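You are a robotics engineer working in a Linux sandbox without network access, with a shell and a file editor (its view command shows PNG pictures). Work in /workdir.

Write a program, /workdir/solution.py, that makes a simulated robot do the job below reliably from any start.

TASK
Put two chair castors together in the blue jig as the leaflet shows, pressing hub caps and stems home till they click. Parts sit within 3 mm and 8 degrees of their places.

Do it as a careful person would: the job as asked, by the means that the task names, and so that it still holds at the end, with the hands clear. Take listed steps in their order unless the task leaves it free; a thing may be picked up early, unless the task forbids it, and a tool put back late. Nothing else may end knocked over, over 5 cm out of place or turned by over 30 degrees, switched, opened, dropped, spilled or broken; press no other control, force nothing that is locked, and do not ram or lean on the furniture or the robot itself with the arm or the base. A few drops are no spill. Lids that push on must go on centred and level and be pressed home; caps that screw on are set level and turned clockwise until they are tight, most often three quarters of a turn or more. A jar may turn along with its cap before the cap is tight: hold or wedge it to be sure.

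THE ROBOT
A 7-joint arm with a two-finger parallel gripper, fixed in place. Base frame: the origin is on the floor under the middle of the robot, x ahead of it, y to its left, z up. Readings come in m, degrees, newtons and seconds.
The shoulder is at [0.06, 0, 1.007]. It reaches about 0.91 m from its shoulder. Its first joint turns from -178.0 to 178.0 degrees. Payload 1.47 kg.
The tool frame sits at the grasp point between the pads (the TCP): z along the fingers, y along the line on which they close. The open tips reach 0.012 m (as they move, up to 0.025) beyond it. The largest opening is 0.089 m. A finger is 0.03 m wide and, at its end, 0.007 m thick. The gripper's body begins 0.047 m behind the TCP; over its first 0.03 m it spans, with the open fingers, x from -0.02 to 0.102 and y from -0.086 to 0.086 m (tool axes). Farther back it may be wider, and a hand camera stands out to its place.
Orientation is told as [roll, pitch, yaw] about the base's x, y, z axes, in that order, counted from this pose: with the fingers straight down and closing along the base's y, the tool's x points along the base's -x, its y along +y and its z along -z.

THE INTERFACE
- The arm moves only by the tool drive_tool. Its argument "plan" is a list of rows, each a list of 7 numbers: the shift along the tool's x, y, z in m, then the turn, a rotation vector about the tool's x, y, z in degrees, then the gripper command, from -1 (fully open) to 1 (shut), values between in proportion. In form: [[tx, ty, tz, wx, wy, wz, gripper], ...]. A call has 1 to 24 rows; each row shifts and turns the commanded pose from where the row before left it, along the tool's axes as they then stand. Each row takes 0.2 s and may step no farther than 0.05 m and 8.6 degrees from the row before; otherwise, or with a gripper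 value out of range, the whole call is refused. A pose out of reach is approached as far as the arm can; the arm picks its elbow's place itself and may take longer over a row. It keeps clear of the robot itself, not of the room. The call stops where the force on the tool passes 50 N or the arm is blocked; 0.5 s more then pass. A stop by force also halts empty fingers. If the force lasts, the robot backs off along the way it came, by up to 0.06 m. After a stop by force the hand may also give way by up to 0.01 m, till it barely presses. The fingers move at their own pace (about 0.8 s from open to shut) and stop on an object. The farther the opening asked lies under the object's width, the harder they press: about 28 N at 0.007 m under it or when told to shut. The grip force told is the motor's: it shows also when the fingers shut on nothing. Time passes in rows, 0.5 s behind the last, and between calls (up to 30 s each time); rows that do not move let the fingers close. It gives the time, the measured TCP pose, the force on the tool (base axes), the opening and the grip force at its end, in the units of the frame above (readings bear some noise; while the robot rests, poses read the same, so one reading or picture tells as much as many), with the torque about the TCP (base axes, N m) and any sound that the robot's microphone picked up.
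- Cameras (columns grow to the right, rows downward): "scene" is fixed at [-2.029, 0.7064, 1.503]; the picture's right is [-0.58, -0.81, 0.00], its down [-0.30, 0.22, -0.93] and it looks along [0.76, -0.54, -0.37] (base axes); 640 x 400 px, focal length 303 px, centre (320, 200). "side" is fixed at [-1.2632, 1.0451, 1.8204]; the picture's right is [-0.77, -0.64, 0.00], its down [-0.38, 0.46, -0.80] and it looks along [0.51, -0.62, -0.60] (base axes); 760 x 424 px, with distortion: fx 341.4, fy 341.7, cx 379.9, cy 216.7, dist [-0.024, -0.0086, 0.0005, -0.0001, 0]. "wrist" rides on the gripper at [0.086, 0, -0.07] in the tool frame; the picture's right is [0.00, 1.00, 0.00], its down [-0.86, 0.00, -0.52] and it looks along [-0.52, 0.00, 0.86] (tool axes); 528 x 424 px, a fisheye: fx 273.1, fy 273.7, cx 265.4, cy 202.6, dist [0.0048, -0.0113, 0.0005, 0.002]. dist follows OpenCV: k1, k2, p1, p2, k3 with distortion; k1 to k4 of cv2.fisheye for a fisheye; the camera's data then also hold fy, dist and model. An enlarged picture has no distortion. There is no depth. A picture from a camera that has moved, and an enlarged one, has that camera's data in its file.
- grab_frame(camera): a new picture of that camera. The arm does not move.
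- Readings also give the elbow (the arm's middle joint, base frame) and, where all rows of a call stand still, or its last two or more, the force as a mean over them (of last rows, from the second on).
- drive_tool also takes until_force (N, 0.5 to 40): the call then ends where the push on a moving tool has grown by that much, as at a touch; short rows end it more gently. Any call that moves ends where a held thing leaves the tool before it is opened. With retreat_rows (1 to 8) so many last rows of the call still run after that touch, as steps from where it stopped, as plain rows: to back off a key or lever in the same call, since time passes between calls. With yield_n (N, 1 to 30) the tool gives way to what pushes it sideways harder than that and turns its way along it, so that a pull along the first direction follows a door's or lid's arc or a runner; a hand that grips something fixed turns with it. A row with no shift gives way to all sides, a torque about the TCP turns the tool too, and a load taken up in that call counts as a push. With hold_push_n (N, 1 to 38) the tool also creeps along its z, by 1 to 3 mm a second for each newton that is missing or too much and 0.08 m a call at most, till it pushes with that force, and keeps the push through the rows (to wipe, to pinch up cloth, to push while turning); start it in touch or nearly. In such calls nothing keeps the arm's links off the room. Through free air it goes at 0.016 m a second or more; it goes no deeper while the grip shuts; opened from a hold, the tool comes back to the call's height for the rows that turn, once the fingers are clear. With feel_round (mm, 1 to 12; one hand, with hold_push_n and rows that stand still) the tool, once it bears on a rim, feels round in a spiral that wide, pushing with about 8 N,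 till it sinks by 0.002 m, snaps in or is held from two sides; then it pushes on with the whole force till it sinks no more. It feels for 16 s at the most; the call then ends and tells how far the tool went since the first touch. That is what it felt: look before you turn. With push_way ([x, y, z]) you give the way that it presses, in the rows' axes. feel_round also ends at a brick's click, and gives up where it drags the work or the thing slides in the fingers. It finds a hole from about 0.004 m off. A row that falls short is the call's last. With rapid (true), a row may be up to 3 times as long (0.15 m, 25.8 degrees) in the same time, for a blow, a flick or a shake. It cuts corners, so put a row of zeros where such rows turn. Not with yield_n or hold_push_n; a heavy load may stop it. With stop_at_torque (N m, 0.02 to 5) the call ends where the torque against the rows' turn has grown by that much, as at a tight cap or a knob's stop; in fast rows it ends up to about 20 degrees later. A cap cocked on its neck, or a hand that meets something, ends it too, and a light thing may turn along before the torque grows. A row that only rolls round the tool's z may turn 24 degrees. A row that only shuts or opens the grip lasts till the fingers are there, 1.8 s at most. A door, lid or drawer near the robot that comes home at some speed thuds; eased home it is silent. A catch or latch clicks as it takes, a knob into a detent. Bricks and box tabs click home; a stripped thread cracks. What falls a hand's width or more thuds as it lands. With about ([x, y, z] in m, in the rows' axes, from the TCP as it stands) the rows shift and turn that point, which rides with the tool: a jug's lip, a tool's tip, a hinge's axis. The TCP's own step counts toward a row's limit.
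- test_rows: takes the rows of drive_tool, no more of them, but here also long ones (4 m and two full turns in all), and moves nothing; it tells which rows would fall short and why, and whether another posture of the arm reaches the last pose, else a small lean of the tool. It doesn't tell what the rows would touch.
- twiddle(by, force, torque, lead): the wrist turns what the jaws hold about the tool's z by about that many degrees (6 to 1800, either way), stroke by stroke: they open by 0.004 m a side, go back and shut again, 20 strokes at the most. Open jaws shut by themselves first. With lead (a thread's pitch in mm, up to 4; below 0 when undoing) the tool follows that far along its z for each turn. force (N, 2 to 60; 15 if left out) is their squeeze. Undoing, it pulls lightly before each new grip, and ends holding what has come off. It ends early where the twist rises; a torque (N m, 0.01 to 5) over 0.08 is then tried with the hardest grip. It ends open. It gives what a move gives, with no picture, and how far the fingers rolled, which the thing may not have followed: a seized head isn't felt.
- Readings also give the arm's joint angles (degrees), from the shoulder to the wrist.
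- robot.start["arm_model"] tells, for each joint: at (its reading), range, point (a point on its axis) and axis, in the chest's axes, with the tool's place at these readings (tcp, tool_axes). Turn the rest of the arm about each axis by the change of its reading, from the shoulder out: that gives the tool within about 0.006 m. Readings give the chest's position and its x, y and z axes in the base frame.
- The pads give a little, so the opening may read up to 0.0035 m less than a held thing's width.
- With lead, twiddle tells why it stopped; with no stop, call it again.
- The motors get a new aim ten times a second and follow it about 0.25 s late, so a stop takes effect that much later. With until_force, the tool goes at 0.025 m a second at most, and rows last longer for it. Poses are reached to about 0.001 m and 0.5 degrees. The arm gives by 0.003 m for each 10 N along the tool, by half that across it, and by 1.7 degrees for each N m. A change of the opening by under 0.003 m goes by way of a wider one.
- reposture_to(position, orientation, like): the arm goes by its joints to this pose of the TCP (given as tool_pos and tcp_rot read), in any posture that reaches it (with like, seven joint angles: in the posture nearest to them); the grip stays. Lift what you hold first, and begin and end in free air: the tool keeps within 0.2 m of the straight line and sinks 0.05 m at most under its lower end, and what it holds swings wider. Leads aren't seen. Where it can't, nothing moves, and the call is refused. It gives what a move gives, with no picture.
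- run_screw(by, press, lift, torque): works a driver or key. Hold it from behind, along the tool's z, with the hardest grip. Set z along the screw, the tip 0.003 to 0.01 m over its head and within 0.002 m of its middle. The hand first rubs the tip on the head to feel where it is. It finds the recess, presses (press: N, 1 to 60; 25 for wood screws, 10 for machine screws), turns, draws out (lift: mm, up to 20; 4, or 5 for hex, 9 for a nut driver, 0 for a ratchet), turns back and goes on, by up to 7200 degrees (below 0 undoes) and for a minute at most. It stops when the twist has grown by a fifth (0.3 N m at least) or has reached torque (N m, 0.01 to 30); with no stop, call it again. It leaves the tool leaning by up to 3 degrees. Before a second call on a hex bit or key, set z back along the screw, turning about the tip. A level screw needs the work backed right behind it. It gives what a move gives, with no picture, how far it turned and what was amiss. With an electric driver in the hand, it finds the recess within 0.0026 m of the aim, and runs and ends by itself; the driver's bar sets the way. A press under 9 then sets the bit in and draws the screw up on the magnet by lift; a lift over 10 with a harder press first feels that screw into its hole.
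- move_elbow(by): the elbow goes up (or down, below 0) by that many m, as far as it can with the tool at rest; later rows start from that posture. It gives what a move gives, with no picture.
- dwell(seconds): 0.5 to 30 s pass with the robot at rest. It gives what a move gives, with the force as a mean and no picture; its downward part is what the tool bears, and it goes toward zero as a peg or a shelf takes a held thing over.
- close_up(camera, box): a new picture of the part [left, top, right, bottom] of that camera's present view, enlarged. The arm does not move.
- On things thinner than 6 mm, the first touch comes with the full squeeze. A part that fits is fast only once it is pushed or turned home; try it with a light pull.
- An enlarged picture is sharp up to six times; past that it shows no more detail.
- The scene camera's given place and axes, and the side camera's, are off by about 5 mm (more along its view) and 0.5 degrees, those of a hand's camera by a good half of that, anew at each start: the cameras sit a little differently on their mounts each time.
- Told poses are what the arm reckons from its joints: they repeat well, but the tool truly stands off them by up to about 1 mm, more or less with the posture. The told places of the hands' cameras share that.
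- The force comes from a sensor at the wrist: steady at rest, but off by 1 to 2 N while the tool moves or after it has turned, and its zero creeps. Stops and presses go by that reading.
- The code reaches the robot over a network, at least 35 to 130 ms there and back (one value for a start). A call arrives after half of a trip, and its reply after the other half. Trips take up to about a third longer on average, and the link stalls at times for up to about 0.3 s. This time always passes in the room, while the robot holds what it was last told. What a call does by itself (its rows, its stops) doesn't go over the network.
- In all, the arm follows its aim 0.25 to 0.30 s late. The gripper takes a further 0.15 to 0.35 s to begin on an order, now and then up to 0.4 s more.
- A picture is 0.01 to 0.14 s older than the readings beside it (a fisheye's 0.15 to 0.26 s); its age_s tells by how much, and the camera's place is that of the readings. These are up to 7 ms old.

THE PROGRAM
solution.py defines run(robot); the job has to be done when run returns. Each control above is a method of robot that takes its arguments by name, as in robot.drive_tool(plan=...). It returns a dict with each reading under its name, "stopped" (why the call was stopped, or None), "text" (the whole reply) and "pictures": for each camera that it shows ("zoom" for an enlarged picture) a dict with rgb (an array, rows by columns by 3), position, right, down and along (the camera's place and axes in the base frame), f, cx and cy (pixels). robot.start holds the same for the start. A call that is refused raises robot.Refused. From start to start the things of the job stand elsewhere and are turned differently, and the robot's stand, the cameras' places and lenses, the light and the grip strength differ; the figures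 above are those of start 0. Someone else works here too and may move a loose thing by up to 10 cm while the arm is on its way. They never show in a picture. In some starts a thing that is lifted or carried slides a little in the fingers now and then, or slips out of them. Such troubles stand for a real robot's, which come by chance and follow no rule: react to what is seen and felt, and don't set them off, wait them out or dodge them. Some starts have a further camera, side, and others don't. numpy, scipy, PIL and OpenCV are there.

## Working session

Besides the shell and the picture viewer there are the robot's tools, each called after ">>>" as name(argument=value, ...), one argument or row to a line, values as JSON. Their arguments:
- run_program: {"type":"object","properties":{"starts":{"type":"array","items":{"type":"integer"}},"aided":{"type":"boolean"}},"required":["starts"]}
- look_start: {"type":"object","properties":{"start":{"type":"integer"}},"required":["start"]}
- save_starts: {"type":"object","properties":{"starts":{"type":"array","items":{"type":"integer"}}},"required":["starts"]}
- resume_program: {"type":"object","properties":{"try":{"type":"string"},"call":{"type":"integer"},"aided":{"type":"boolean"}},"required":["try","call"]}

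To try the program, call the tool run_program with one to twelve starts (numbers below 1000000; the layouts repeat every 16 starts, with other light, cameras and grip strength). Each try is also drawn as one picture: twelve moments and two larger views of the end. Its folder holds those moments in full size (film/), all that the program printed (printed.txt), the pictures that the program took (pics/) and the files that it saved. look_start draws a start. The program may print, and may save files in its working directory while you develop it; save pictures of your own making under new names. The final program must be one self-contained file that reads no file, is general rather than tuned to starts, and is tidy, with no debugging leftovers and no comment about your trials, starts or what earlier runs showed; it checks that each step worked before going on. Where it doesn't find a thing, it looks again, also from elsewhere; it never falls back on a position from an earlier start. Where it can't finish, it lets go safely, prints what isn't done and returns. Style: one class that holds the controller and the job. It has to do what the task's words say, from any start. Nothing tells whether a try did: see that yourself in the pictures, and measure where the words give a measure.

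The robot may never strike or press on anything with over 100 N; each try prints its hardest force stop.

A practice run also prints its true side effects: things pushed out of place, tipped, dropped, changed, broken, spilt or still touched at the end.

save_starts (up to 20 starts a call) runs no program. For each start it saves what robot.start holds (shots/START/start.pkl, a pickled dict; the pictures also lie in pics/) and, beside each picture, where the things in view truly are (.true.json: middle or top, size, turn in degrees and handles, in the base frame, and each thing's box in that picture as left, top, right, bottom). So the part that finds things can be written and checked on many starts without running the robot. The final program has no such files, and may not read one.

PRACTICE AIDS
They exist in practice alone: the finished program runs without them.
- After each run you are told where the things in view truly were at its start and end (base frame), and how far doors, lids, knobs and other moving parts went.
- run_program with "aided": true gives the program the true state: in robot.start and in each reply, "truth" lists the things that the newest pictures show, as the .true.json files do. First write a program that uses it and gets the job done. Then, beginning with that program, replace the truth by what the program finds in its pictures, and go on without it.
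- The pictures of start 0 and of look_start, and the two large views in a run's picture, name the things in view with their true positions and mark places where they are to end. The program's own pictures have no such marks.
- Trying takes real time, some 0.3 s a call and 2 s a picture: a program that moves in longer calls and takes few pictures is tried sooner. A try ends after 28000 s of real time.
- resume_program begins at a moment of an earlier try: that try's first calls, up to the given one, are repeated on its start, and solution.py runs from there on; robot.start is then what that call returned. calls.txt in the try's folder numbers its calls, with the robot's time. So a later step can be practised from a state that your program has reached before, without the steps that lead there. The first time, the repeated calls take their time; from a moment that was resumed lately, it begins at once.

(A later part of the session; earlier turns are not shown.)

```bash
cd /workdir && sed -n 420,800p src/main.py
```

```text
    tilts = angle_between(UPS.data, Z)
    return tilts + tilts[rest][near].mean(1) / 2


def make_kind(name, solids, middle, probes, height, tumbles, grips, width, handles,
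              rests=(), not_up=(0, 0, 0), tint=(0, 0, 0, 0), spread=(2, 0.18, 0.18, 1), axes=(2,), two_sided=False,
              shiny=False, stand=()):
    """A kind of part, upright in its own frame (the stem lies along y). Sizes are in mm.

    middle: its centre of mass; probes: points in it that show its tint
    height: how far over the table it is laid out; tumbles: the turns about x and y that it may lie in otherwise
    rests: the likeliest of such turns, which are searched more finely
    grips: where the finger tips may meet it to fit it, the surest first; width: the opening there
    handles: where it can be taken to turn it over: a frame, the width there, and the steps to try about its z
    not_up: the side that must not be up as it is let go, since it would then fall on a finger
    tint, spread: its brightness, redness, blueness and greenness against the hand's grey, and how far each may be off
    axes: those of its axes whose direction matters; two_sided: whether it fits either way up
    shiny: whether highlights blur its outline; stand: the pegs or rests that it is laid out on
    """
    kind = SimpleNamespace(
        name=name, solids=solids, points=outline_points(solids), stand=outline_points(stand),
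        middle=np.array(middle) * MM, probes=np.array(probes) * MM, tint=np.array(tint), spread=np.array(spread),
        axes=list(axes), round=axes == (2,), two_sided=two_sided, shiny=shiny,
        grips=[shift(*grip) for grip in grips], width=width, handles=handles)
    kind.levels = np.array([0, BOARD_HEIGHT * MM, JIG_HEIGHT * MM, lowest(kind, shift(z=height))])
    kind.heights = ((kind.middle - kind.points) @ UPS.data.T).max(0)
    kind.unrest = unrest(kind.heights) + 100 * (UPS.data @ not_up > 0.7)
    kind.laid_out = [(shift(z=height), 360 if kind.round else 10)]
    kind.tumbled = [(frame(-Z * lowest(kind, pose)) @ pose, 360 if kind.round and x % 180 == 0 else yaw_step)
                    for turns, yaw_step in ((tumbles, 12), (rests, 4)) for x, y in turns
                    for pose in [spin(X, x) @ spin(Y, y)]]
    return kind


def lowest(kind, pose):
    return carry(pose, kind.points)[:, 2].min()


def turned(kind, pose, other):
    """The angle between two poses of a part, leaving out turns that make no difference to it."""
    return max(angle_between(pose[:3, k], other[:3, k]) for k in kind.axes)


def hand_on(kind, pose, grip, yaw, tilt):
    """The tool pose that grips a part for fitting. A tilted hand takes it near the pads' lower corner."""
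    across = np.clip(0.6 * tilt, -9, 9)
    rise = (15 - abs(across)) * np.sin(np.radians(abs(tilt)))
    return (pose @ grip @ shift(z=rise) @ spin(Z, yaw) @ spin(Y, tilt) @ frame(axes=DOWN)
            @ shift(across, 0, -finger_tip(kind.width)))


def cross(radius, z):
    return [(radius, 0, z), (-radius, 0, z), (0, radius, z), (0, -radius, z)]


def tipped(first, last):
    return [(x, 0) for x in range(first, last + 1, 15)]


KINDS = {kind.name: kind for kind in (
    make_kind("axle", AXLE, middle=(0, 0, 20), probes=cross(8, 3), height=0, tumbles=tipped(0, 120) + [(97, 0)],
              grips=[(0, 0, 26)], width=8, handles=[(shift(z=z), 8, 15) for z in (22, 31, 40, 49)], shiny=True),
    make_kind("wheel", WHEEL, middle=(0, 0, 9), probes=cross(17, 14), height=0, tumbles=tipped(0, 90),
              grips=[(0, 0, 4), (0, 0, 8)], width=55, handles=[(shift(z=z), 55, 15) for z in (9, 13)],
              two_sided=True),
    make_kind("body", BODY, middle=(14, -17, 4), probes=[*cross(13, 4), (19, -25, 4), (19, -45, 6)], height=22.5,
              tumbles=[*product(range(-60, 61, 20), range(-170, 171, 20)), (-90, 0), (90, 0)],
              rests=[(2, -12), (0, -163), (2, 90)], not_up=X,
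              grips=[(5.5, 0, -6), (5.5, 0, 0.8), (5.5, 0, 2.2)], width=53,
              handles=[(shift(y=-40) @ SOCKET, 21, 15), (shift(y=-50) @ SOCKET, 21, 15), (shift(z=3), 42, 15),
                       *[(shift(x, 0, z) @ spin(Z, 90), width, 180)
                         for x, z, width in ((5.5, 3, 53), (28.5, 14, 7.5), (28.5, -4, 7.5))]],
              tint=(-1.5, 0, 0, 0), spread=(1.25, 0.2, 0.2, 1), axes=(0, 2),
              stand=[ring(15, np.eye(4)), ring(4, shift(z=7)), box((10, -52, -10), (28, -34, -4))]),
    make_kind("disc", DISC, middle=(0, 0, 2.5), probes=cross(10, 3), height=20, tumbles=tipped(0, 90),
              grips=[(0, 0, -5), (0, 0, 0.8)], width=30, handles=[(shift(z=2.5), 30, 15)],
              tint=(-0.3, 0.6, -0.5, 0), spread=(1, 0.3, 0.35, 1), two_sided=True,
              stand=[box((-6, -6, -8), (6, 6, 3))]),
    make_kind("cap", CAP, middle=(0, 0, 6), probes=cross(7, 7), height=0, tumbles=tipped(0, 180),
              grips=[(0, 0, 1.2)], width=22, handles=[(shift(z=5.5), 22, 15)],
              tint=(-0.2, 0.15, -0.42, 0.25), spread=(1, 0.17, 0.3, 0.18)),
    make_kind("stem", STEM, middle=(0, -5, 0), probes=[(0, y, 0) for y in (-5, -15, 5, 13)], height=28,
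              tumbles=tipped(-90, 90), grips=[(0, -37, -9), (0, -30, -4.5)], width=11,
              handles=[(shift(y=y) @ ALONG_Y, 11, 15) for y in (-20, 13)], axes=(1,), shiny=True,
              stand=[box((-12, -22, -16), (12, -13, 4)), box((-12, 9, -16), (12, 17, 4))]))}

# The leaflet's steps: the part, its seat in a station, the height that the finger tips must stay over,
# and how far the part travels in its pocket, down the axle or into the socket.
LEAFLET = [("axle", shift(z=-4), 0, 4), ("wheel", shift(), 0, 54), ("body", shift(z=18), 18, 36),
           ("disc", shift(z=24), 24, 30), ("wheel", shift(z=29), 37, 25), ("cap", shift(z=47), 49, 7),
           ("stem", shift(19.1, -57.8, 23.5), 0, 18)]
MOST_TRIES = 12  # at one step


def make_step(jig, station, name, seat, floor, depth):
    """One part's place in one castor. It goes in against the direction out."""
    out = -jig[:3, 1] if name == "stem" else Z
    return SimpleNamespace(
        kind=KINDS[name], pose=jig @ STATIONS[station] @ seat, station=station, floor=floor, depth=depth,
        out=out, across=np.array([jig[:3, 0], np.cross(out, jig[:3, 0])]), sideways=name == "stem",
        clicks=name in ("cap", "stem"), tries=0, ups=[], done=False)


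# ---------------------------------------------------------------- seeing parts
# A part is anything with a kind and a pose.

def middle_of(part):
    return carry(part.pose, part.kind.middle)


def apart(one, other):
    return norm((middle_of(one) - middle_of(other))[:2])


def clash(one, other):
    """Whether two sightings are too close to both be true."""
    return min(apart(one, other), norm((one.pose - other.pose)[:2, 3])) < 0.024


def on_level(view, pixels, height):
    """Where the rays through pixels of an enlarged picture meet a level plane."""
    rays = np.concatenate([(pixels - view.centre) / view.focal, np.ones_like(pixels[..., :1])], -1)
    rays = rays @ view.pose[:3, :3].T
    return view.pose[:3, 3] + rays * (height - view.pose[2, 3]) / np.minimum(rays[..., 2:], -0.2)


def stands_out(view, solids, pose):
    """The share of a model's border that is clearly lighter in a picture than the model itself."""
    inside, light = np.zeros(view.rgb.shape[:2], np.uint8), log_colour(view, 1.0)[..., 0]
    for solid in solids:
        cv2.fillConvexPoly(inside, cv2.convexHull(np.int32(project(view, carry(pose, outline_points([solid]))))), 1)
    border = cv2.dilate(inside, np.ones((9, 9))) > cv2.dilate(inside, np.ones((5, 5)))
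    return np.mean(light[border] > np.median(light[inside > 0]) + 0.3) if border.any() else 0


def likeness(view, kind, pose, blur=1.0, screens=()):
    """How well a picture shows a part at a pose, from 0 to 1.

    A body should be darker than what is round it, a stem show its brass ring, and a cap its bore at the right end."""
    eye = carry(inv(pose), view.pose[:3, 3])
    points, tangents = visible_edges(kind.solids, eye, 1.5 * MM, placed(screens, inv(pose)))
    score = edge_score(view, carry(pose, points), tangents @ pose[:3, :3].T, np.zeros((1, 3)), blur)[0]
    if kind.name == "body":
        score += 0.7 * max(stands_out(view, kind.solids, pose) - 0.5, 0)
    if kind.name == "stem":
        round_it = np.array([turn(Y * a) @ unit(eye * [1, 0, 1]) for a in range(-50, 51, 25)]) * 5.5
        bands = carry(pose, (round_it + np.array([-25, -21.2, -16])[:, None, None] * Y) * MM)
        yellow = (sample(log_colour(view, 1.0), project(view, bands)) @ [0, 1, -1]).mean(1)
        score += np.clip(yellow @ [-0.5, 1, -0.5], 0, 0.4) - 0.15
    if kind.name == "cap" and abs(unit(eye)[2]) > 0.35:
        end = np.array([*cross(8, 0), *cross(2.5, 0)]) + Z * 12 * (eye[2] > 0)
        rim, middle = sample(log_colour(view, 1.0), project(view, carry(pose, end * MM)))[:, 0].reshape(2, 4)
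        score -= 0.3 * ((rim.mean() - middle.mean() > 0.2) == (eye[2] > 0))
    return score


def jiggle(views, kind, pose, screens, pace, steps=4):
    """The pose that best suits several pictures, on a grid of shifts (so many steps of pace mm) and small turns.

    This frees a fit that has caught on a part's highlight or its shadow."""
    shifts = (grid(steps, 1)[:, None] + np.arange(-steps, steps + 1)[:, None] * Z).reshape(-1, 3) * pace * MM
    edges = [(view, *model_edges(view, kind.solids, pose, screens, 1.5 * MM)) for view in views]
    guesses = [pose @ frame(kind.middle, turn(swing * pace)) @ frame(-kind.middle)
               for swing in grid(4, 2, np.delete(np.eye(3), kind.axes[-1], 0))]
    scores = np.array([sum(edge_score(view, carry(guess, points), tangents @ guess[:3, :3].T, shifts, 1.5)
                           for view, points, tangents in edges) for guess in guesses])
    row, column = np.unravel_index(scores.argmax(), scores.shape)
    return frame(shifts[column]) @ guesses[row]


def slanted(view, kind, pose, screens):
    """A rough pose tipped every way, as when a part leans on something; those that suit a picture best come first."""
    middle, poses = frame(carry(pose, kind.middle)), []
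    for lean in grid(30, 15):
        guesses = [middle @ spin(Z, yaw) @ frame(axes=turn(lean)) @ inv(middle) @ pose for yaw in (-10, 0, 10)]
        poses.append(search(view, kind.solids, guesses, 0.012, screens))
    return sorted(poses, key=lambda pose: -likeness(view, kind, pose, 1.5, screens))


def rough_poses(view, kind, lies, floor, grey):
    """Poses, the likeliest first, at which a picture has the tint and about the edges of a part."""
    size = pixel_size(view, on_level(view, view.centre, floor))
    pace = max(2, round(1.8 * MM / size))
    blur = round(0.55 * pace, 1)
    colour = log_colour(view, 2.0) - grey
    colour = np.dstack([colour, -colour[..., 1:].sum(-1)])
    tinted = np.float32((np.abs(colour - kind.tint) < kind.spread).all(-1))
    edgy = cv2.GaussianBlur(norm(edge_maps(view, blur).ways, axis=-1), (0, 0), 7 * MM / size) > 0.1
    pixels = np.argwhere((tinted * edgy)[::pace, ::pace])[:, ::-1] * float(pace)
    cells = (pixels * size // 0.07) @ [1, 100]
    found = []
    for cell, (lie, yaw_step) in product(np.unique(cells), lies):
        spots = on_level(view, pixels[cells == cell], floor + carry(lie, kind.probes[0])[2])
        outlines = {}
        for yaw in range(0, 360, yaw_step):
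            pose = spin(Z, yaw) @ lie
            probes = carry(pose, kind.probes)
            origins = spots - probes[0]
            origins = origins[sample(tinted, project(view, origins[:, None] + probes)).min(1) > 0.5]
            if not len(origins):
                continue
            if yaw // 90 not in outlines:
                eye = carry(inv(pose), view.pose[:3, 3] - origins.mean(0))
                outlines[yaw // 90] = visible_edges(kind.solids, eye, 3 * MM)
            points, tangents = outlines[yaw // 90]
            edges = carry(pose, points), tangents @ pose[:3, :3].T
            rough = edge_score(view, *(e[::len(e) // 24 + 1] for e in edges), origins, blur)
            origins = origins[np.argsort(-rough)[:40]]
            scores = edge_score(view, *edges, origins, blur)
            while scores.max() > 0.22:
                best = origins[scores.argmax()]
                found.append((scores.max(), frame(best) @ pose))
                scores[norm(origins - best, axis=1) < 0.015] = 0
    return [pose for _, pose in sorted(found, key=lambda f: -f[0])[:600]]


def spot(view, kind, lies, floor, grey):
    """The parts of a kind that an enlarged picture may show, each with its merit, the best first."""
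    tried, parts, lean = [], [], 0 if lies is kind.laid_out else 5
    for pose in rough_poses(view, kind, lies, floor, grey):
        here = [other for other in tried if norm(carry(other - pose, kind.middle)) < 0.02]
        if len(tried) > 11 + 3 * lean or len(here) > 2 + lean or any(turned(kind, pose, other) < 25 for other in here):
            continue
        tried.append(pose)
        poses = [nudged(pose, np.r_[0, 0, 0, Z * yaw]) for yaw in ([0] if kind.round else [0, -lean, lean])]
        pose, quality = refine(view, kind.solids, search(view, kind.solids, poses, 5 * MM),
                               [3, 3, 6, lean, lean, 4], reaches=(5, 4, 3, 2, 2))
        parts.append(SimpleNamespace(kind=kind, pose=pose, merit=(likeness(view, kind, pose) + quality) / 2))
    return sorted(parts, key=lambda part: -part.merit)


def off_colour(view, table, grey):
    """Points on the boards, boxes and whatever else a picture shows to differ in colour from the table."""
    pixels = np.mgrid[:view.rgb.shape[1]:4, :view.rgb.shape[0]:4].reshape(2, -1).T * 1.0
    colour = sample(log_colour(view, 1.5), pixels) - grey
    odd = (norm(colour[:, 1:], axis=1) > 0.17) | (colour[:, 0] > np.median(colour[:, 0]) + 0.5)
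    wood = (np.abs(colour[odd, 1:] - [0.2, -0.22]) < 0.18).all(1)
    return on_level(view, pixels[odd], table + np.where(wood, BOARD_HEIGHT, 19)[:, None] * MM)


def changes(view, earlier, table, places):
    """A mask of where a picture differs from an earlier one from nearly the same spot, and round some places."""
    pixels = np.mgrid[:view.rgb.shape[1], :view.rgb.shape[0]].T * 1.0
    there = project(earlier, on_level(view, pixels, table + 0.01))
    now, before = log_colour(view, 1.5), sample(log_colour(earlier, 1.5), there)
    drift = cv2.medianBlur(np.uint8(np.clip((now - before)[::8, ::8] * 100 + 128, 0, 255)), 31)
    now -= (cv2.resize(np.float32(drift), now.shape[1::-1]) - 128) / 100
    near = np.ones((7, 7))
    excess = np.maximum(now - cv2.dilate(before, near), cv2.erode(before, near) - now)
    changed = ((excess > [0.08, 0.06, 0.06]).any(-1) & in_picture(earlier, there, 5)).astype(np.uint8)
    changed = cv2.dilate(cv2.morphologyEx(changed, cv2.MORPH_OPEN, np.ones((3, 3))), np.ones((21, 21)))
    for place in places:
        changed |= norm(pixels - project(view, place), axis=-1) * pixel_size(view, place) < 0.045
    return np.float32(changed)[..., None]


# ---------------------------------------------------------------- the controller and the job

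class Stuck(Exception):
    """A step that could not be done."""


class Dropped(Exception):
    """The part has left the fingers."""


class CastorJob:
    """Drives the arm, keeps track of the table, and works through the leaflet for both castors."""

    def __init__(self, robot):
        self.robot = robot
        self.command = grip_command(OPEN)  # what the gripper was last told
        self.grip = None  # how the part in the fingers is held
        self.home = False  # whether that part has clicked home
        self.jig = self.table = self.yaw = self.grey = None
        self.steps, self.troubles = [], {}  # troubles: why a station was given up
        self.parts = []  # the loose parts that are known
        self.stands = []  # the parts as first seen, which tell where their pegs and rests are
        self.tiles = []  # the points of the survey, each with its picture
        self.blocked = []  # tool poses at which a grip failed
        self.clutter = np.empty((0, 3))  # points on the other things between the parts
        self.area = np.array([[-0.3, -0.2], [0.3, 0.06]])  # corners of the parts' area, in the jig's frame
        self.overview = self.last_place = None  # the latest picture round a part, and where one last was
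        self.note(robot.start)
        self.lens = robot.start["pictures"]["wrist"]
        told = np.column_stack([self.lens[k] for k in ("right", "down", "along")])
        self.mount = inv(self.tool) @ frame(self.lens["position"], Rotation.from_matrix(told).as_matrix())
        model = robot.start["arm_model"]
        joints, hand_axis = np.array(model["point"]), np.array(model["axis"][6])
        chest = frame(robot.start["chest position"], np.array(robot.start["chest axes"]).T)
        self.shoulder = carry(chest, joints[1])
        self.upper_arm, self.forearm = norm(joints[3] - joints[1]), norm(joints[4] - joints[3])
        self.forearm_skew = angle_between(joints[4] - joints[3], np.array(model["axis"][4]))
        hand = np.array(model["tcp"]) - joints[4]
        self.hand_length, self.wrist_offset = hand @ hand_axis, norm(np.cross(hand, hand_axis))

    # ------------------------------------------------------------ arm

    def note(self, reply):
        """Takes in the readings of a reply; raises Dropped if the fingers have lost their part."""
        self.reply = reply
        self.tool = tool_frame(reply["tool_pos"], reply["tcp_rot"])
        self.gap = reply["finger_gap"] / MM
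        self.home |= "snap" in str(reply.get("heard"))
        if self.grip and self.gap < self.grip.width - 4:
            raise Dropped

    def wrist_at(self, pose):
        """Where the wrist stands, seen from the shoulder, with the tool at a pose."""
        flange = pose[:3, 3] - pose[:3, 2] * self.hand_length - self.shoulder
        return flange - unit(flange - (flange @ pose[:3, 2]) * pose[:3, 2]) * self.wrist_offset

    def spare_reach(self, pose):
        """How much farther the arm could stretch with the tool at a pose."""
        return self.upper_arm + self.forearm - norm(self.wrist_at(pose))

    def wrist_bend(self, pose):
        """About how far the hand is bent in from the forearm's line. Below zero the wrist may flip over."""
        wrist = self.wrist_at(pose)
        cosine = (self.forearm ** 2 + wrist @ wrist - self.upper_arm ** 2) / (2 * self.forearm * norm(wrist))
        forearm = angle_between(wrist, -Z) - np.degrees(np.arccos(np.clip(cosine, -1, 1))) - self.forearm_skew
        return forearm - heading([-pose[2, 2], pose[:2, 2] @ unit(wrist[:2])])

    def coordinates(self, pose):
        """Position and angles of a tool pose, the yaw unwound as the last joint needs it."""
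        angles = Rotation.from_matrix(pose[:3, :3] @ DOWN).as_euler("xyz", degrees=True)
        outward = heading(pose[:3, 3] - self.shoulder)
        angles[2] = outward - (outward - angles[2]) % 360
        return np.r_[pose[:3, 3], angles]

    def move(self, goal, speed=0.2, settle=0, **options):
        """Drives the tool straight to a pose, easing in and out; tells whether something stopped it."""
        start, end = self.coordinates(self.tool), self.coordinates(goal)
        need = max(norm(end[:3] - start[:3]) / (speed * 0.2), np.abs(end[3:] - start[3:]).sum() / 8)
        count = int(np.ceil(need)) + (2 if need > 1 else 0)
        paces = np.minimum(np.minimum(np.arange(count), np.arange(count)[::-1]) + 1, 3)
        while count and need * paces.max() > paces.sum():
            paces = np.insert(paces, len(paces) // 2, paces.max())
        rows, last = [], self.tool
        for share in np.cumsum(paces) / paces.sum():
            step = inv(last) @ tool_frame(*np.split(start + share * (end - start), 2))
            way, swing = np.round(step[:3, 3], 3), np.round(rotation_vector(step[:3, :3]) * 2) / 2
            rows.append([*map(float, way), *map(float, swing), self.command])
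            last = last @ frame(way, turn(swing))
        rows += [[0.0] * 6 + [self.command]] * settle
        if not np.any(np.array(rows).reshape(-1, 7)[:, :6]) and not settle:
            return False
        for first in range(0, len(rows), 24):
            self.note(self.robot.drive_tool(plan=rows[first:first + 24], **options))
            if self.reply["stopped"]:
                return True
        return False

    def raise_elbow(self):
        """Puts the elbow back on top, as it creeps sideways over many moves."""
        if abs(self.reply["joint angles"][2]) > 25:
            self.note(self.robot.move_elbow(by=0.3))

    def is_twisted(self):
        joints = self.reply["joint angles"]
        return abs(joints[2]) > 50 or abs(joints[4]) > 90

    def untwist(self):
        """Brings the arm back to its usual posture, high over the near side of the table."""
        outward = heading(self.jig[:3, 3] - self.shoulder)
        position = np.r_[(self.shoulder + turn(Z * outward) @ X * 0.42)[:2], self.table + 0.36]
        self.travel(tool_frame(position, (0, 0, outward - 180)))
        with suppress(self.robot.Refused):
            self.note(self.robot.reposture_to(position=position.tolist(), orientation=[0, 0, float(outward - 180)],
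                                              like=[float(outward), 0, 0, 110, 0, 70, 0]))

    # ------------------------------------------------------------ camera

    def wide_view(self):
        return make_view(self.robot.grab_frame(camera="wrist")["pictures"]["wrist"],
                         self.tool @ self.mount)

    def zoom(self, point, radius):
        """An enlarged picture of what lies within radius of a point."""
        lens = make_view(self.lens, self.tool @ self.mount)
        size = np.array(lens.rgb.shape[1::-1])
```

```bash
cd /workdir && sed -n 800,1180p src/main.py
```

```text
        size = np.array(lens.rgb.shape[1::-1])
        half = np.clip(lens.focal[0] * np.arctan(radius / norm(point - lens.pose[:3, 3])),
                       size[0] / 12, size[1] / 2)
        middle = np.clip(project(lens, point), half, size - half)
        reply = self.robot.close_up(camera="wrist", box=[int(x) for x in (*(middle - half), *(middle + half))])
        return make_view(reply["pictures"]["zoom"], self.tool @ self.mount)

    def vantage(self, point, distance, yaw, above_middle=18):
        """A tool pose from which the camera sees a point clear of the fingers, leaning if it must."""
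        sight = self.mount[:3, :3] @ turn(X * above_middle) @ Z
        for lean in range(0, 60, 5):
            axes = turn(unit(np.cross(point - self.shoulder, Z)) * lean) @ turn(Z * yaw) @ DOWN
            pose = frame(point - axes @ (sight * distance + self.mount[:3, 3]), axes)
            if self.spare_reach(pose) > 0.025:
                break
        return pose

    # ------------------------------------------------------------ the jig

    def sight_jig(self, view):
        """The pose that the jig would have if it were the largest blue patch in a wide view."""
        colour = log_colour(view, 1.0)
        blueness = colour[..., 2] - colour[..., 1]
        blue = (blueness > np.median(blueness[HAND_PATCH]) + 0.27).astype(np.float32)
        rays = grid(1.6, 0.008) - Z
        seen = sample(blue, project(view, view.pose[:3, 3] + rays)) > 0.5
        seen &= rays @ view.pose[:3, 2] > 0.45 * norm(rays, axis=1)
        mask = seen.reshape(int(np.sqrt(len(rays))), -1).astype(np.uint8)
        count, labels, stats, _ = cv2.connectedComponentsWithStats(
            cv2.morphologyEx(mask, cv2.MORPH_OPEN, np.ones((11, 11))))
        if count < 2:
            return None
        patch = rays[labels.ravel() == 1 + stats[1:, cv2.CC_STAT_AREA].argmax(), :2]
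        middle, sides, yaw = cv2.minAreaRect(patch.astype(np.float32))
        origin = view.pose[:3, 3] + np.r_[middle, -1] * 2 * JIG[0].half[0] / (max(sides) + 0.008)
        pose = frame(origin, turn(Z * (yaw + 90 * (sides[1] > sides[0]))))
        return pose if pose[:3, 1] @ (origin - self.shoulder) > 0 else pose @ spin(Z, 180)

    def match_jig(self, view, pose, reach):
        poses = [frame(pose[:3, 3] + unit(pose[:3, 3] - view.pose[:3, 3]) * deeper, pose[:3, :3]) @ spin(Z, yaw)
                 for deeper in (-reach, 0, reach) for yaw in (-1.5, 0, 1.5)]
        return refine(view, JIG, search(view, JIG, poses, reach), [9, 9, 9, 0, 0, 3], reaches=(10, 6, 4, 2.5, 2))

    def find_jig(self):
        """Comes over the jig at the height that the arm started from, looking round if need be."""
        height = self.tool[2, 3]
        sweeps = [frame(self.shoulder) @ spin(Z, a) @ frame(-self.shoulder) @ self.tool for a in (-35, 35, -70, 70)]
        for attempt in range(10):
            view = self.wide_view()
            pose = self.sight_jig(view)
            if pose is None or attempt % 3 == 2:
                self.move(sweeps[attempt % 4], settle=2)
                continue
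            if attempt:
                self.jig, quality = self.match_jig(self.zoom(pose[:3, 3], 0.15), pose, 0.012)
                if quality > 0.45:
                    return
            ray = pose[:3, 3] - view.pose[:3, 3]
            goal = self.vantage(view.pose[:3, 3] + ray * min(1, 0.36 / -ray[2]), min(-ray[2], 0.36),
                                heading(pose[:3, 0]) - 90)
            goal[2, 3] = height
            self.move(goal, settle=2)
        raise Stuck("the jig was not found")

    def calibrate(self):
        """Finds how the camera really sits, from the finger pads and from the jig seen from three sides."""
        self.yaw = heading(self.jig[:3, 0]) - 90
        self.raise_elbow()
        views = []
        for along, aside, span in ((-0.12, -45, 0.25), (0.12, 45, 0.25), (0, 0, 0.19)):
            self.move(self.vantage(carry(self.jig, X * along), span, self.yaw + aside), settle=2)
            views += [self.zoom(carry(self.jig, X * x), 0.075) for x in (-0.065, 0.065)]

        def term(view, solids, pose=None):
            """The first six unknowns move the camera on its mount, the last six move the jig."""
            def place(step):
                camera = view.pose @ nudged(np.eye(4), step[:6])
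                return view.pose @ inv(camera) @ (nudged(self.jig, step[6:]) if pose is None else pose)
            return view, solids, (), place

        shifts = (grid(6 * MM, 0.4 * MM)[:, None] + np.arange(-6, 6.1, 0.4)[:, None] * Z * MM).reshape(-1, 3)
        pads, scores = [], 0
        for pad in (pad_face(self.gap, side) for side in (-1, 1)):
            view = self.zoom(carry(self.tool, pad[0].pose[:3, 3]), 0.03)
            points, tangents = model_edges(view, pad, self.tool, spacing=4 * MM)
            scores += edge_score(view, carry(self.tool, points), tangents @ self.tool[:3, :3].T, shifts, 2.0)
            pads.append(term(view, pad, self.tool))
        slack = [3, 3, 3, 0.3, 0.3, 0.3, 9, 9, 9, 0.05, 0.05, 1]
        step = np.r_[-shifts[scores.argmax()] @ view.pose[:3, :3] / MM, np.zeros(9)]
        step, _ = fit_edges(pads, slack, (6, 4, 3, 2), step)
        marks = [term(view, MARKS) for view in views]
        step[6:9] = np.median([(search(view, MARKS, [place(step)], 8 * MM) - place(step))[:3, 3]
                               for view, _, _, place in marks], axis=0) / MM
        step, _ = fit_edges(pads + marks, slack, (10, 8, 6, 4, 3, 2, 2), step)
        self.mount, jig = self.mount @ nudged(np.eye(4), step[:6]), nudged(self.jig, step[6:])
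        for view in views:
            view.pose = view.pose @ nudged(np.eye(4), step[:6])
        step, _ = fit_edges([(view, MARKS, (), lambda s: nudged(jig, s)) for view in views[-2:]],
                            [1, 1, 1, 0, 0, 0.1], (3, 2, 2))
        self.jig = nudged(jig, step)
        self.table = self.jig[2, 3] - JIG_HEIGHT * MM

    # ------------------------------------------------------------ finding the parts

    @property
    def fitted(self):
        return [step for step in self.steps if step.done]

    @property
    def due(self):
        return [step for step in self.steps if not step.done and step.station not in self.troubles]

    def screens(self, but=None):
        """What may hide a part from the camera."""
        things = [(JIG[:1], shift(z=-4.5) @ self.jig), (fingers(self.gap), self.tool),
                  *[(STATION[:3], self.jig @ station) for station in STATIONS],
                  *[(step.kind.solids, step.pose) for step in self.fitted if step is not but]]
        return [solid for solids, pose in things for solid in placed(solids, pose)]

    def loose(self, kind):
        return [part for part in self.parts if part.kind is kind]

    def needed(self, kind):
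        return sum(step.kind is kind for step in self.due)

    def forget(self, part):
        self.parts = [other for other in self.parts if other is not part]

    def look_down(self, point, distance, radius, aside=0):
        """An enlarged picture of a point from above; aside turns the hand toward the jig's middle."""
        self.command = grip_command(OPEN)
        yaw = self.yaw + np.copysign(aside, carry(inv(self.jig), point)[0])
        goal = self.hovering(self.vantage(point, distance, yaw, 0 if aside else 18))
        self.travel(goal, settle=3)
        if self.is_twisted():
            self.untwist()
            self.travel(goal, settle=3)
        return self.zoom(point, radius)

    def is_fitted(self, view, part):
        """Whether a sighting is only of a part that is in the jig already."""
        near = 0.012 / pixel_size(view, middle_of(part))
        return any(norm(project(view, middle_of(step)) - project(view, middle_of(part))) < near
                   for step in self.fitted if step.kind is part.kind)

    def scan(self, point, distance, radius):
        """Looks down on a point of the table and renews what is known of the parts round it."""
        view = self.look_down(point, distance, radius)
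        margin = 0.03 / pixel_size(view, point)
        self.parts = [part for part in self.parts if not in_picture(view, project(view, middle_of(part)), margin)
                      or likeness(view, part.kind, part.pose, 2.0) > 0.2]
        sightings = [part for kind in KINDS.values() if self.needed(kind)
                     for part in spot(view, kind, kind.laid_out, self.table, self.grey)
                     if part.merit > 0.55 and not self.is_fitted(view, part)]
        for new in sorted(sightings, key=lambda part: -part.merit):
            if all(part.merit < new.merit for part in self.parts if clash(part, new)):
                self.parts = [part for part in self.parts if not clash(part, new)] + [new]
        view.maps.clear()
        return view

    def survey(self):
        """Finds the parts round the jig, and what else lies between them."""
        for x, y in ((-0.1, 0.01), (-0.3, 0.01), (-0.3, -0.17), (-0.1, -0.17),
                     (0.1, -0.17), (0.3, -0.17), (0.3, 0.01), (0.1, 0.01)):
            point = carry(self.jig, (x, y, -JIG_HEIGHT * MM))
            self.tiles.append((point, self.scan(point, 0.34, 0.14)))
        self.clutter = np.vstack([off_colour(view, self.table, self.grey) for _, view in self.tiles])
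        spread = carry(inv(self.jig), [*carry(self.jig, corners(JIG[:1])), *map(middle_of, self.parts)])
        self.area = np.array([spread.min(0)[:2], spread.max(0)[:2]])
        self.stands = [SimpleNamespace(**vars(part)) for part in self.parts]

    def settled(self, kind, pose):
        """A pose tidied of what pictures cannot tell: the turn about a part's own axis, a slight tilt,
        and a slight miss of the surface that it must rest on."""
        if kind.two_sided and pose[2, 2] < 0:
            pose = pose @ frame(kind.middle) @ spin(X, 180) @ frame(-kind.middle)
        k = kind.axes[-1]
        axis, level = pose[:3, k], [Y, Z][k - 1]
        if abs(angle_between(axis, Z) - angle_between(level, Z)) < 3:
            axes = turn(Z * (heading(self.jig[:3, 0]) if kind.round else heading(pose[:3, 1]) - 90))
        elif len(kind.axes) == 1:
            x = unit(np.cross(axis, Z))
            axes = np.column_stack([x, axis, np.cross(x, axis)] if k == 1 else [x, np.cross(axis, x), axis])
        else:
            axes = pose[:3, :3]
        pose = frame(carry(pose, kind.middle) - axes @ kind.middle, axes)
        miss = min(self.table + kind.levels - lowest(kind, pose), key=abs)
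        return frame(Z * miss * (abs(miss) < 2.5 * MM)) @ pose

    def confirm(self, part, view, reach=5 * MM):
        """Corrects where on the table a part lies, by one close picture; tells whether it is there."""
        solids, screens = part.kind.solids, self.screens()
        part.pose, quality = refine(view, solids, search(view, solids, [part.pose], reach, screens),
                                    [2, 2, 0, 0, 0, 0 if part.kind.round else 2], screens)
        return quality

    def examine(self, part):
        """Measures a part under the camera, from a second side too unless it lies as it was laid out."""
        kind, middle = part.kind, middle_of(part)
        view, screens = self.zoom(middle, 0.055), self.screens()
        pose, quality = refine(view, kind.solids, search(view, kind.solids, [part.pose], 5 * MM, screens),
                               [4, 4, 8, 2, 2, 3], screens, (8, 6, 4, 3, 2))
        part.pose = self.settled(kind, pose)
        plain = turned(kind, part.pose, frame(axes=turn(Z * heading(part.pose[:3, 0])))) < 0.1
        if plain and np.abs(self.table + kind.levels - lowest(kind, part.pose)).min() < 1e-6 and quality > 0.6:
            return self.confirm(part, view, 2 * MM) > 0.5
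        floor = max(self.table, lowest(kind, pose))
        guesses = [pose] + [other.pose for other in spot(view, kind, kind.tumbled, floor, self.grey)
                            if apart(other, part) < 0.025][:6]
        views = [view, self.look_down(middle, 0.23, 0.065, aside=75)]
        enough = 0.5 if kind.shiny else 0.6
        merit, pose = best_of(self.triangulate(kind, guess, views) for guess in guesses)
        if merit < enough:
            guesses = slanted(view, kind, pose, screens)[:3]
            merit, pose = best_of(self.triangulate(kind, guess, views) for guess in guesses)
        part.pose, part.merit = self.settled(kind, pose), merit
        return merit > enough

    def triangulate(self, kind, pose, views):
        """The merit and pose of a part fitted to two pictures, from a guess that suits the first."""
        def fit(pose, reaches):
            terms = [(view, kind.solids, screens, lambda s: nudged(pose, s)) for view in views]
            return nudged(pose, fit_edges(terms, [3, 3, 3, 6, 6, 6], reaches)[0])

        def merit(pose):
            fits = [(view, *refine(view, kind.solids, pose, [0.5, 0.5, 0, 0, 0, 0], screens, (3, 2))) for view in views]
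            shown = np.mean([(likeness(view, kind, fitted, 1.5, screens), quality) for view, fitted, quality in fits])
            buried = np.mean(distance(screens, carry(pose, kind.points)) < -2 * MM)
            return shown - 2 * buried - 0.05 * max((self.table - lowest(kind, pose)) / MM - 1.5, 0)

        ray, screens = unit(pose[:3, 3] - views[0].pose[:3, 3]), self.screens()
        aside = unit(np.cross(ray, pose[:3, 3] - views[1].pose[:3, 3]))
        pose = search(views[1], kind.solids, [pose], 0.025, screens, (ray, 0.1 * aside))
        poses = [fit(fit(pose, (12, 9, 7, 5)), (5, 4, 3, 3))]
        if (0 if kind.shiny else 0.3) < merit(poses[0]) < 0.75:
            pose = jiggle(views, kind, poses[0], screens, 1.0, 8 if kind.shiny else 4)
            poses.append(fit(jiggle(views, kind, pose, screens, 0.5), (3, 2, 2)))
        return best_of((merit(pose), pose) for pose in poses)

    def seek(self, kind):
        """Looks for a missing part, however it may lie: first where it was laid out and among what has
        changed since the survey, then everywhere and from another side."""
        places = [middle_of(stand) for stand in self.stands if stand.kind is kind]
        seen_before = len(places) >= sum(step.kind is kind for step in self.steps)
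        tiles, doubted = sorted(self.tiles, key=lambda tile: norm(tile[0] - self.last_place)), self.loose(kind)
        for aside, (point, earlier) in product((0, 40), tiles):
            view = self.look_down(point, 0.34, 0.14, aside)
            if seen_before and not aside:
                view.mask = changes(view, earlier, self.table, places)
            sightings = [part for floor in ([8] if aside else [4, 22, 45])
                         for part in spot(view, kind, kind.tumbled, self.table + floor * MM, self.grey)
                         if part.merit > (0.52 if aside else 0.43) and not self.is_fitted(view, part)]
            for _ in range(2):
                sightings = [part for part in sightings if all(apart(part, other) > 0.02 for other in doubted)]
                if not sightings:
                    break
                part = max(sightings, key=lambda part: part.merit)
                doubted.append(SimpleNamespace(**vars(part)))
                self.overview = self.look_down(middle_of(part), 0.22, 0.12)
                if self.examine(part) and all(norm(middle_of(part) - middle_of(other)) > 8 * MM
                                              for other in self.loose(kind) + self.fitted if other.kind is kind):
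                    self.parts.append(part)
                    return part
        return None

    def locate(self, kind):
        """A loose part of a kind, freshly measured, or None if the one looked for has gone."""
        part = self.seek(kind) if len(self.loose(kind)) < self.needed(kind) else None
        if part:
            return part
        if not self.loose(kind):
            raise Stuck(f"no {kind.name} could be found")
        known = max(self.loose(kind), key=lambda part: part.merit + (norm(middle_of(part) - self.last_place) < 0.06))
        self.last_place = middle_of(known)
        self.overview = self.scan(middle_of(known), 0.22, 0.12)
        for part in self.loose(kind):
            if apart(part, known) < 0.02:
                if self.examine(part):
                    return part
                self.forget(part)
        return None

    # ------------------------------------------------------------ choosing a grip

    def obstacles(self, but=None):
        """Points on the jig, the parts and their stands."""
        return np.vstack([carry(self.jig, JIG_POINTS),
                          *[carry(part.pose, part.kind.points) for part in self.parts + self.fitted if part is not but],
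                          *[carry(stand.pose, stand.kind.stand) for stand in self.stands
                            if but is None or norm(middle_of(stand) - middle_of(but)) > 8 * MM]])

    def surroundings(self, part):
        """Points on all that is round a part: from the latest picture close by, from the survey farther off."""
        points = off_colour(self.overview, self.table, self.grey)
        off_jig = distance(placed(JIG[:1], self.jig), points) > 4 * MM
        points = points[off_jig & (norm(points - middle_of(part), axis=1) < 0.08)]
        rays = points[:, None] + unit(self.overview.pose[:3, 3] - points)[:, None] * np.arange(-20, 60, 2)[:, None] * MM
        own = distance(placed(part.kind.solids, part.pose), rays).min(1) < 2 * MM
        farther = np.abs(norm(self.clutter - middle_of(part), axis=1) - 0.15) < 0.07
        return np.vstack([self.obstacles(but=part), points[~own], self.clutter[farther]])

    def rate_hand(self, tool, gaps, obstacles):
        """How good a tool pose is for its room, its reach and an easy posture: 5 at best, below -12 if it won't do."""
        tilt = angle_between(tool[:3, 2], -Z)
        spare = min(self.spare_reach(shift(z=z) @ tool) for z in (0, 100)) / MM
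        if tilt > 65 or spare < 0:
            return -99
        hand = PALM + [solid for gap in gaps for solid in fingers(gap)]
        near = carry(inv(tool), obstacles)
        near = near[(np.abs(near) < [0.12, 0.1, 0.2]).all(1)]
        close = np.abs(near[:, 0]) < 0.025
        room = np.r_[distance(hand, near[close]), distance(PALM, near[~close]) - 3 * MM].min(initial=1) / MM
        over_table = (carry(tool, corners(hand))[:, 2].min() - self.table) / MM
        yaw = self.coordinates(tool)[5]
        wound = abs(heading(tool[:3, 3] - self.shoulder) - 180 - yaw)
        bulk = carry(inv(self.jig) @ tool, corners(PALM))[:, :2]
        overhang = max(self.area[0, 0] - bulk[:, 0].min(), (bulk - self.area[1]).max()) / MM - 54
        blocked = sum(norm((tool - other)[:3, 3]) < 5 * MM and abs(tool[:3, 1] @ other[:3, 1]) > 0.93
                      for other in self.blocked)
        return (min(room, 5) + 15 * min(room - 0.6, 0) + 15 * min(over_table - 0.6, 0) + 0.7 * min(spare - 15, 0)
                + np.interp(self.wrist_bend(tool), [-90, -40, -20, 5], [-25, -5, -5, 0])
                - 0.15 * tilt - 0.01 * abs((yaw - self.yaw + 180) % 360 - 180) - 0.5 * max(wound - 145, 0)
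                - (overhang > 0) * (1.5 + 0.02 * overhang) - 8 * blocked)

    def release_pose(self, kind, tool, floor):
        """A seated tool pose, raised as far as the finger tips need to stay over a floor."""
        tips = carry(inv(self.jig) @ tool, corners(fingers(kind.width)))
        return shift(z=max(0, floor + 1 - tips[:, 2].min() / MM)) @ tool

    def is_thin(self, part):
        """Whether a part lies on the bare table with only a thin edge to be taken by."""
        return part.kind.name in ("body", "disc") and lowest(part.kind, part.pose) < self.table + 2 * MM

    def choose_grip(self, part, step, around):
        """The best way to take a part and set it on its seat, if there is one."""
        kind, best = part.kind, SimpleNamespace(merit=-np.inf)
        there = self.obstacles(but=part)
        there = there[there[:, 2] > self.jig[2, 3] + (step.floor + 0.5) * MM]
        yaws = range(-180, 180, 15) if kind.round else (-90, 90)
        tilts = [tilt for tilt in sorted(range(-30, 31, 3), key=abs) if not step.sideways or abs(tilt) < 10]
        for tilt, (rank, grip) in product(tilts, enumerate(kind.grips)):
            cost = 3 * rank + 0.4 * abs(tilt) * self.is_thin(part)
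            if best.merit > 9 - 0.15 * abs(tilt) - cost:
                continue
            ends = {yaw: self.rate_hand(self.release_pose(kind, hand_on(kind, step.pose, grip, yaw, tilt), step.floor),
                                        [kind.width, kind.width + 7], there) for yaw in yaws}
            for yaw, margin in product(yaws, (12, 6)):
                end = max(yaws, key=ends.get) if kind.round else yaw
                tool = hand_on(kind, part.pose, grip, yaw, tilt)
                merits = self.rate_hand(tool, [kind.width, kind.width + margin], around), ends[end]
                merit = sum(merits) - cost - 0.6 * (12 - margin)
                if min(merits) > -12 and merit > best.merit:
                    best = SimpleNamespace(merit=merit, kind=kind, held=inv(tool) @ part.pose, width=kind.width,
                                           opening=kind.width + margin,
                                           end=hand_on(kind, step.pose, grip, end, tilt))
        return best if best.merit > -np.inf else None

    def free_spots(self):
        """Places on the table with the most room round them."""
        things = carry(inv(self.jig), np.vstack([self.obstacles(), self.clutter]))[:, :2]
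        spots = grid(0.3, 0.02)[:, :2]
        spots = spots[((spots > self.area[0] + 0.05) & (spots < self.area[1] - [0.05, 0])).all(1)]
        room = KDTree(things).query(spots)[0]
        spots = carry(self.jig, np.column_stack([spots, np.full(len(spots), -JIG_HEIGHT * MM)]))
        far = np.maximum(norm((spots - self.shoulder)[:, :2], axis=1) - 0.55, 0)
        return spots[np.argsort(0.1 * far - room)[:6]]

    def choose_turn(self, part, step, around):
        """The best way to take a part that cannot be fitted as it lies, so as to lay it down better, if any.

        It shuns the slants at which the step's part has been let go already."""
        kind, options = part.kind, []
        tips = [(x, y) for x in range(-24, 25, 6) for y in range(-27, 52, 3)
                if np.hypot(x / 24, y / (27 if y < 0 else 51)) < 1.02] + [(0, y) for y in (-39, -33, 57, 63)]
        leans = np.array([turn(Y * y) @ turn(X * x) @ DOWN for x, y in tips])
        strains = np.array([0.45 * max(-27 - y, y - 51, 0) for _, y in tips])
        slants = 0.4 * kind.unrest + 8 * sum(angle_between(UPS.data, up) < 10 for up in step.ups if up[2] < 0.97)
        handles = [(handle, width, yaw) for handle, width, pace in kind.handles for yaw in range(0, 360, pace)]
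        for (handle, width, yaw), tilt in product(handles, range(0, 360, 8)):
            pose = part.pose @ handle @ spin(Z, yaw) @ spin(Y, tilt) @ frame(axes=DOWN)
            if pose[2, 2] > -0.55 or abs(pose[2, 1]) > 0.7:
```

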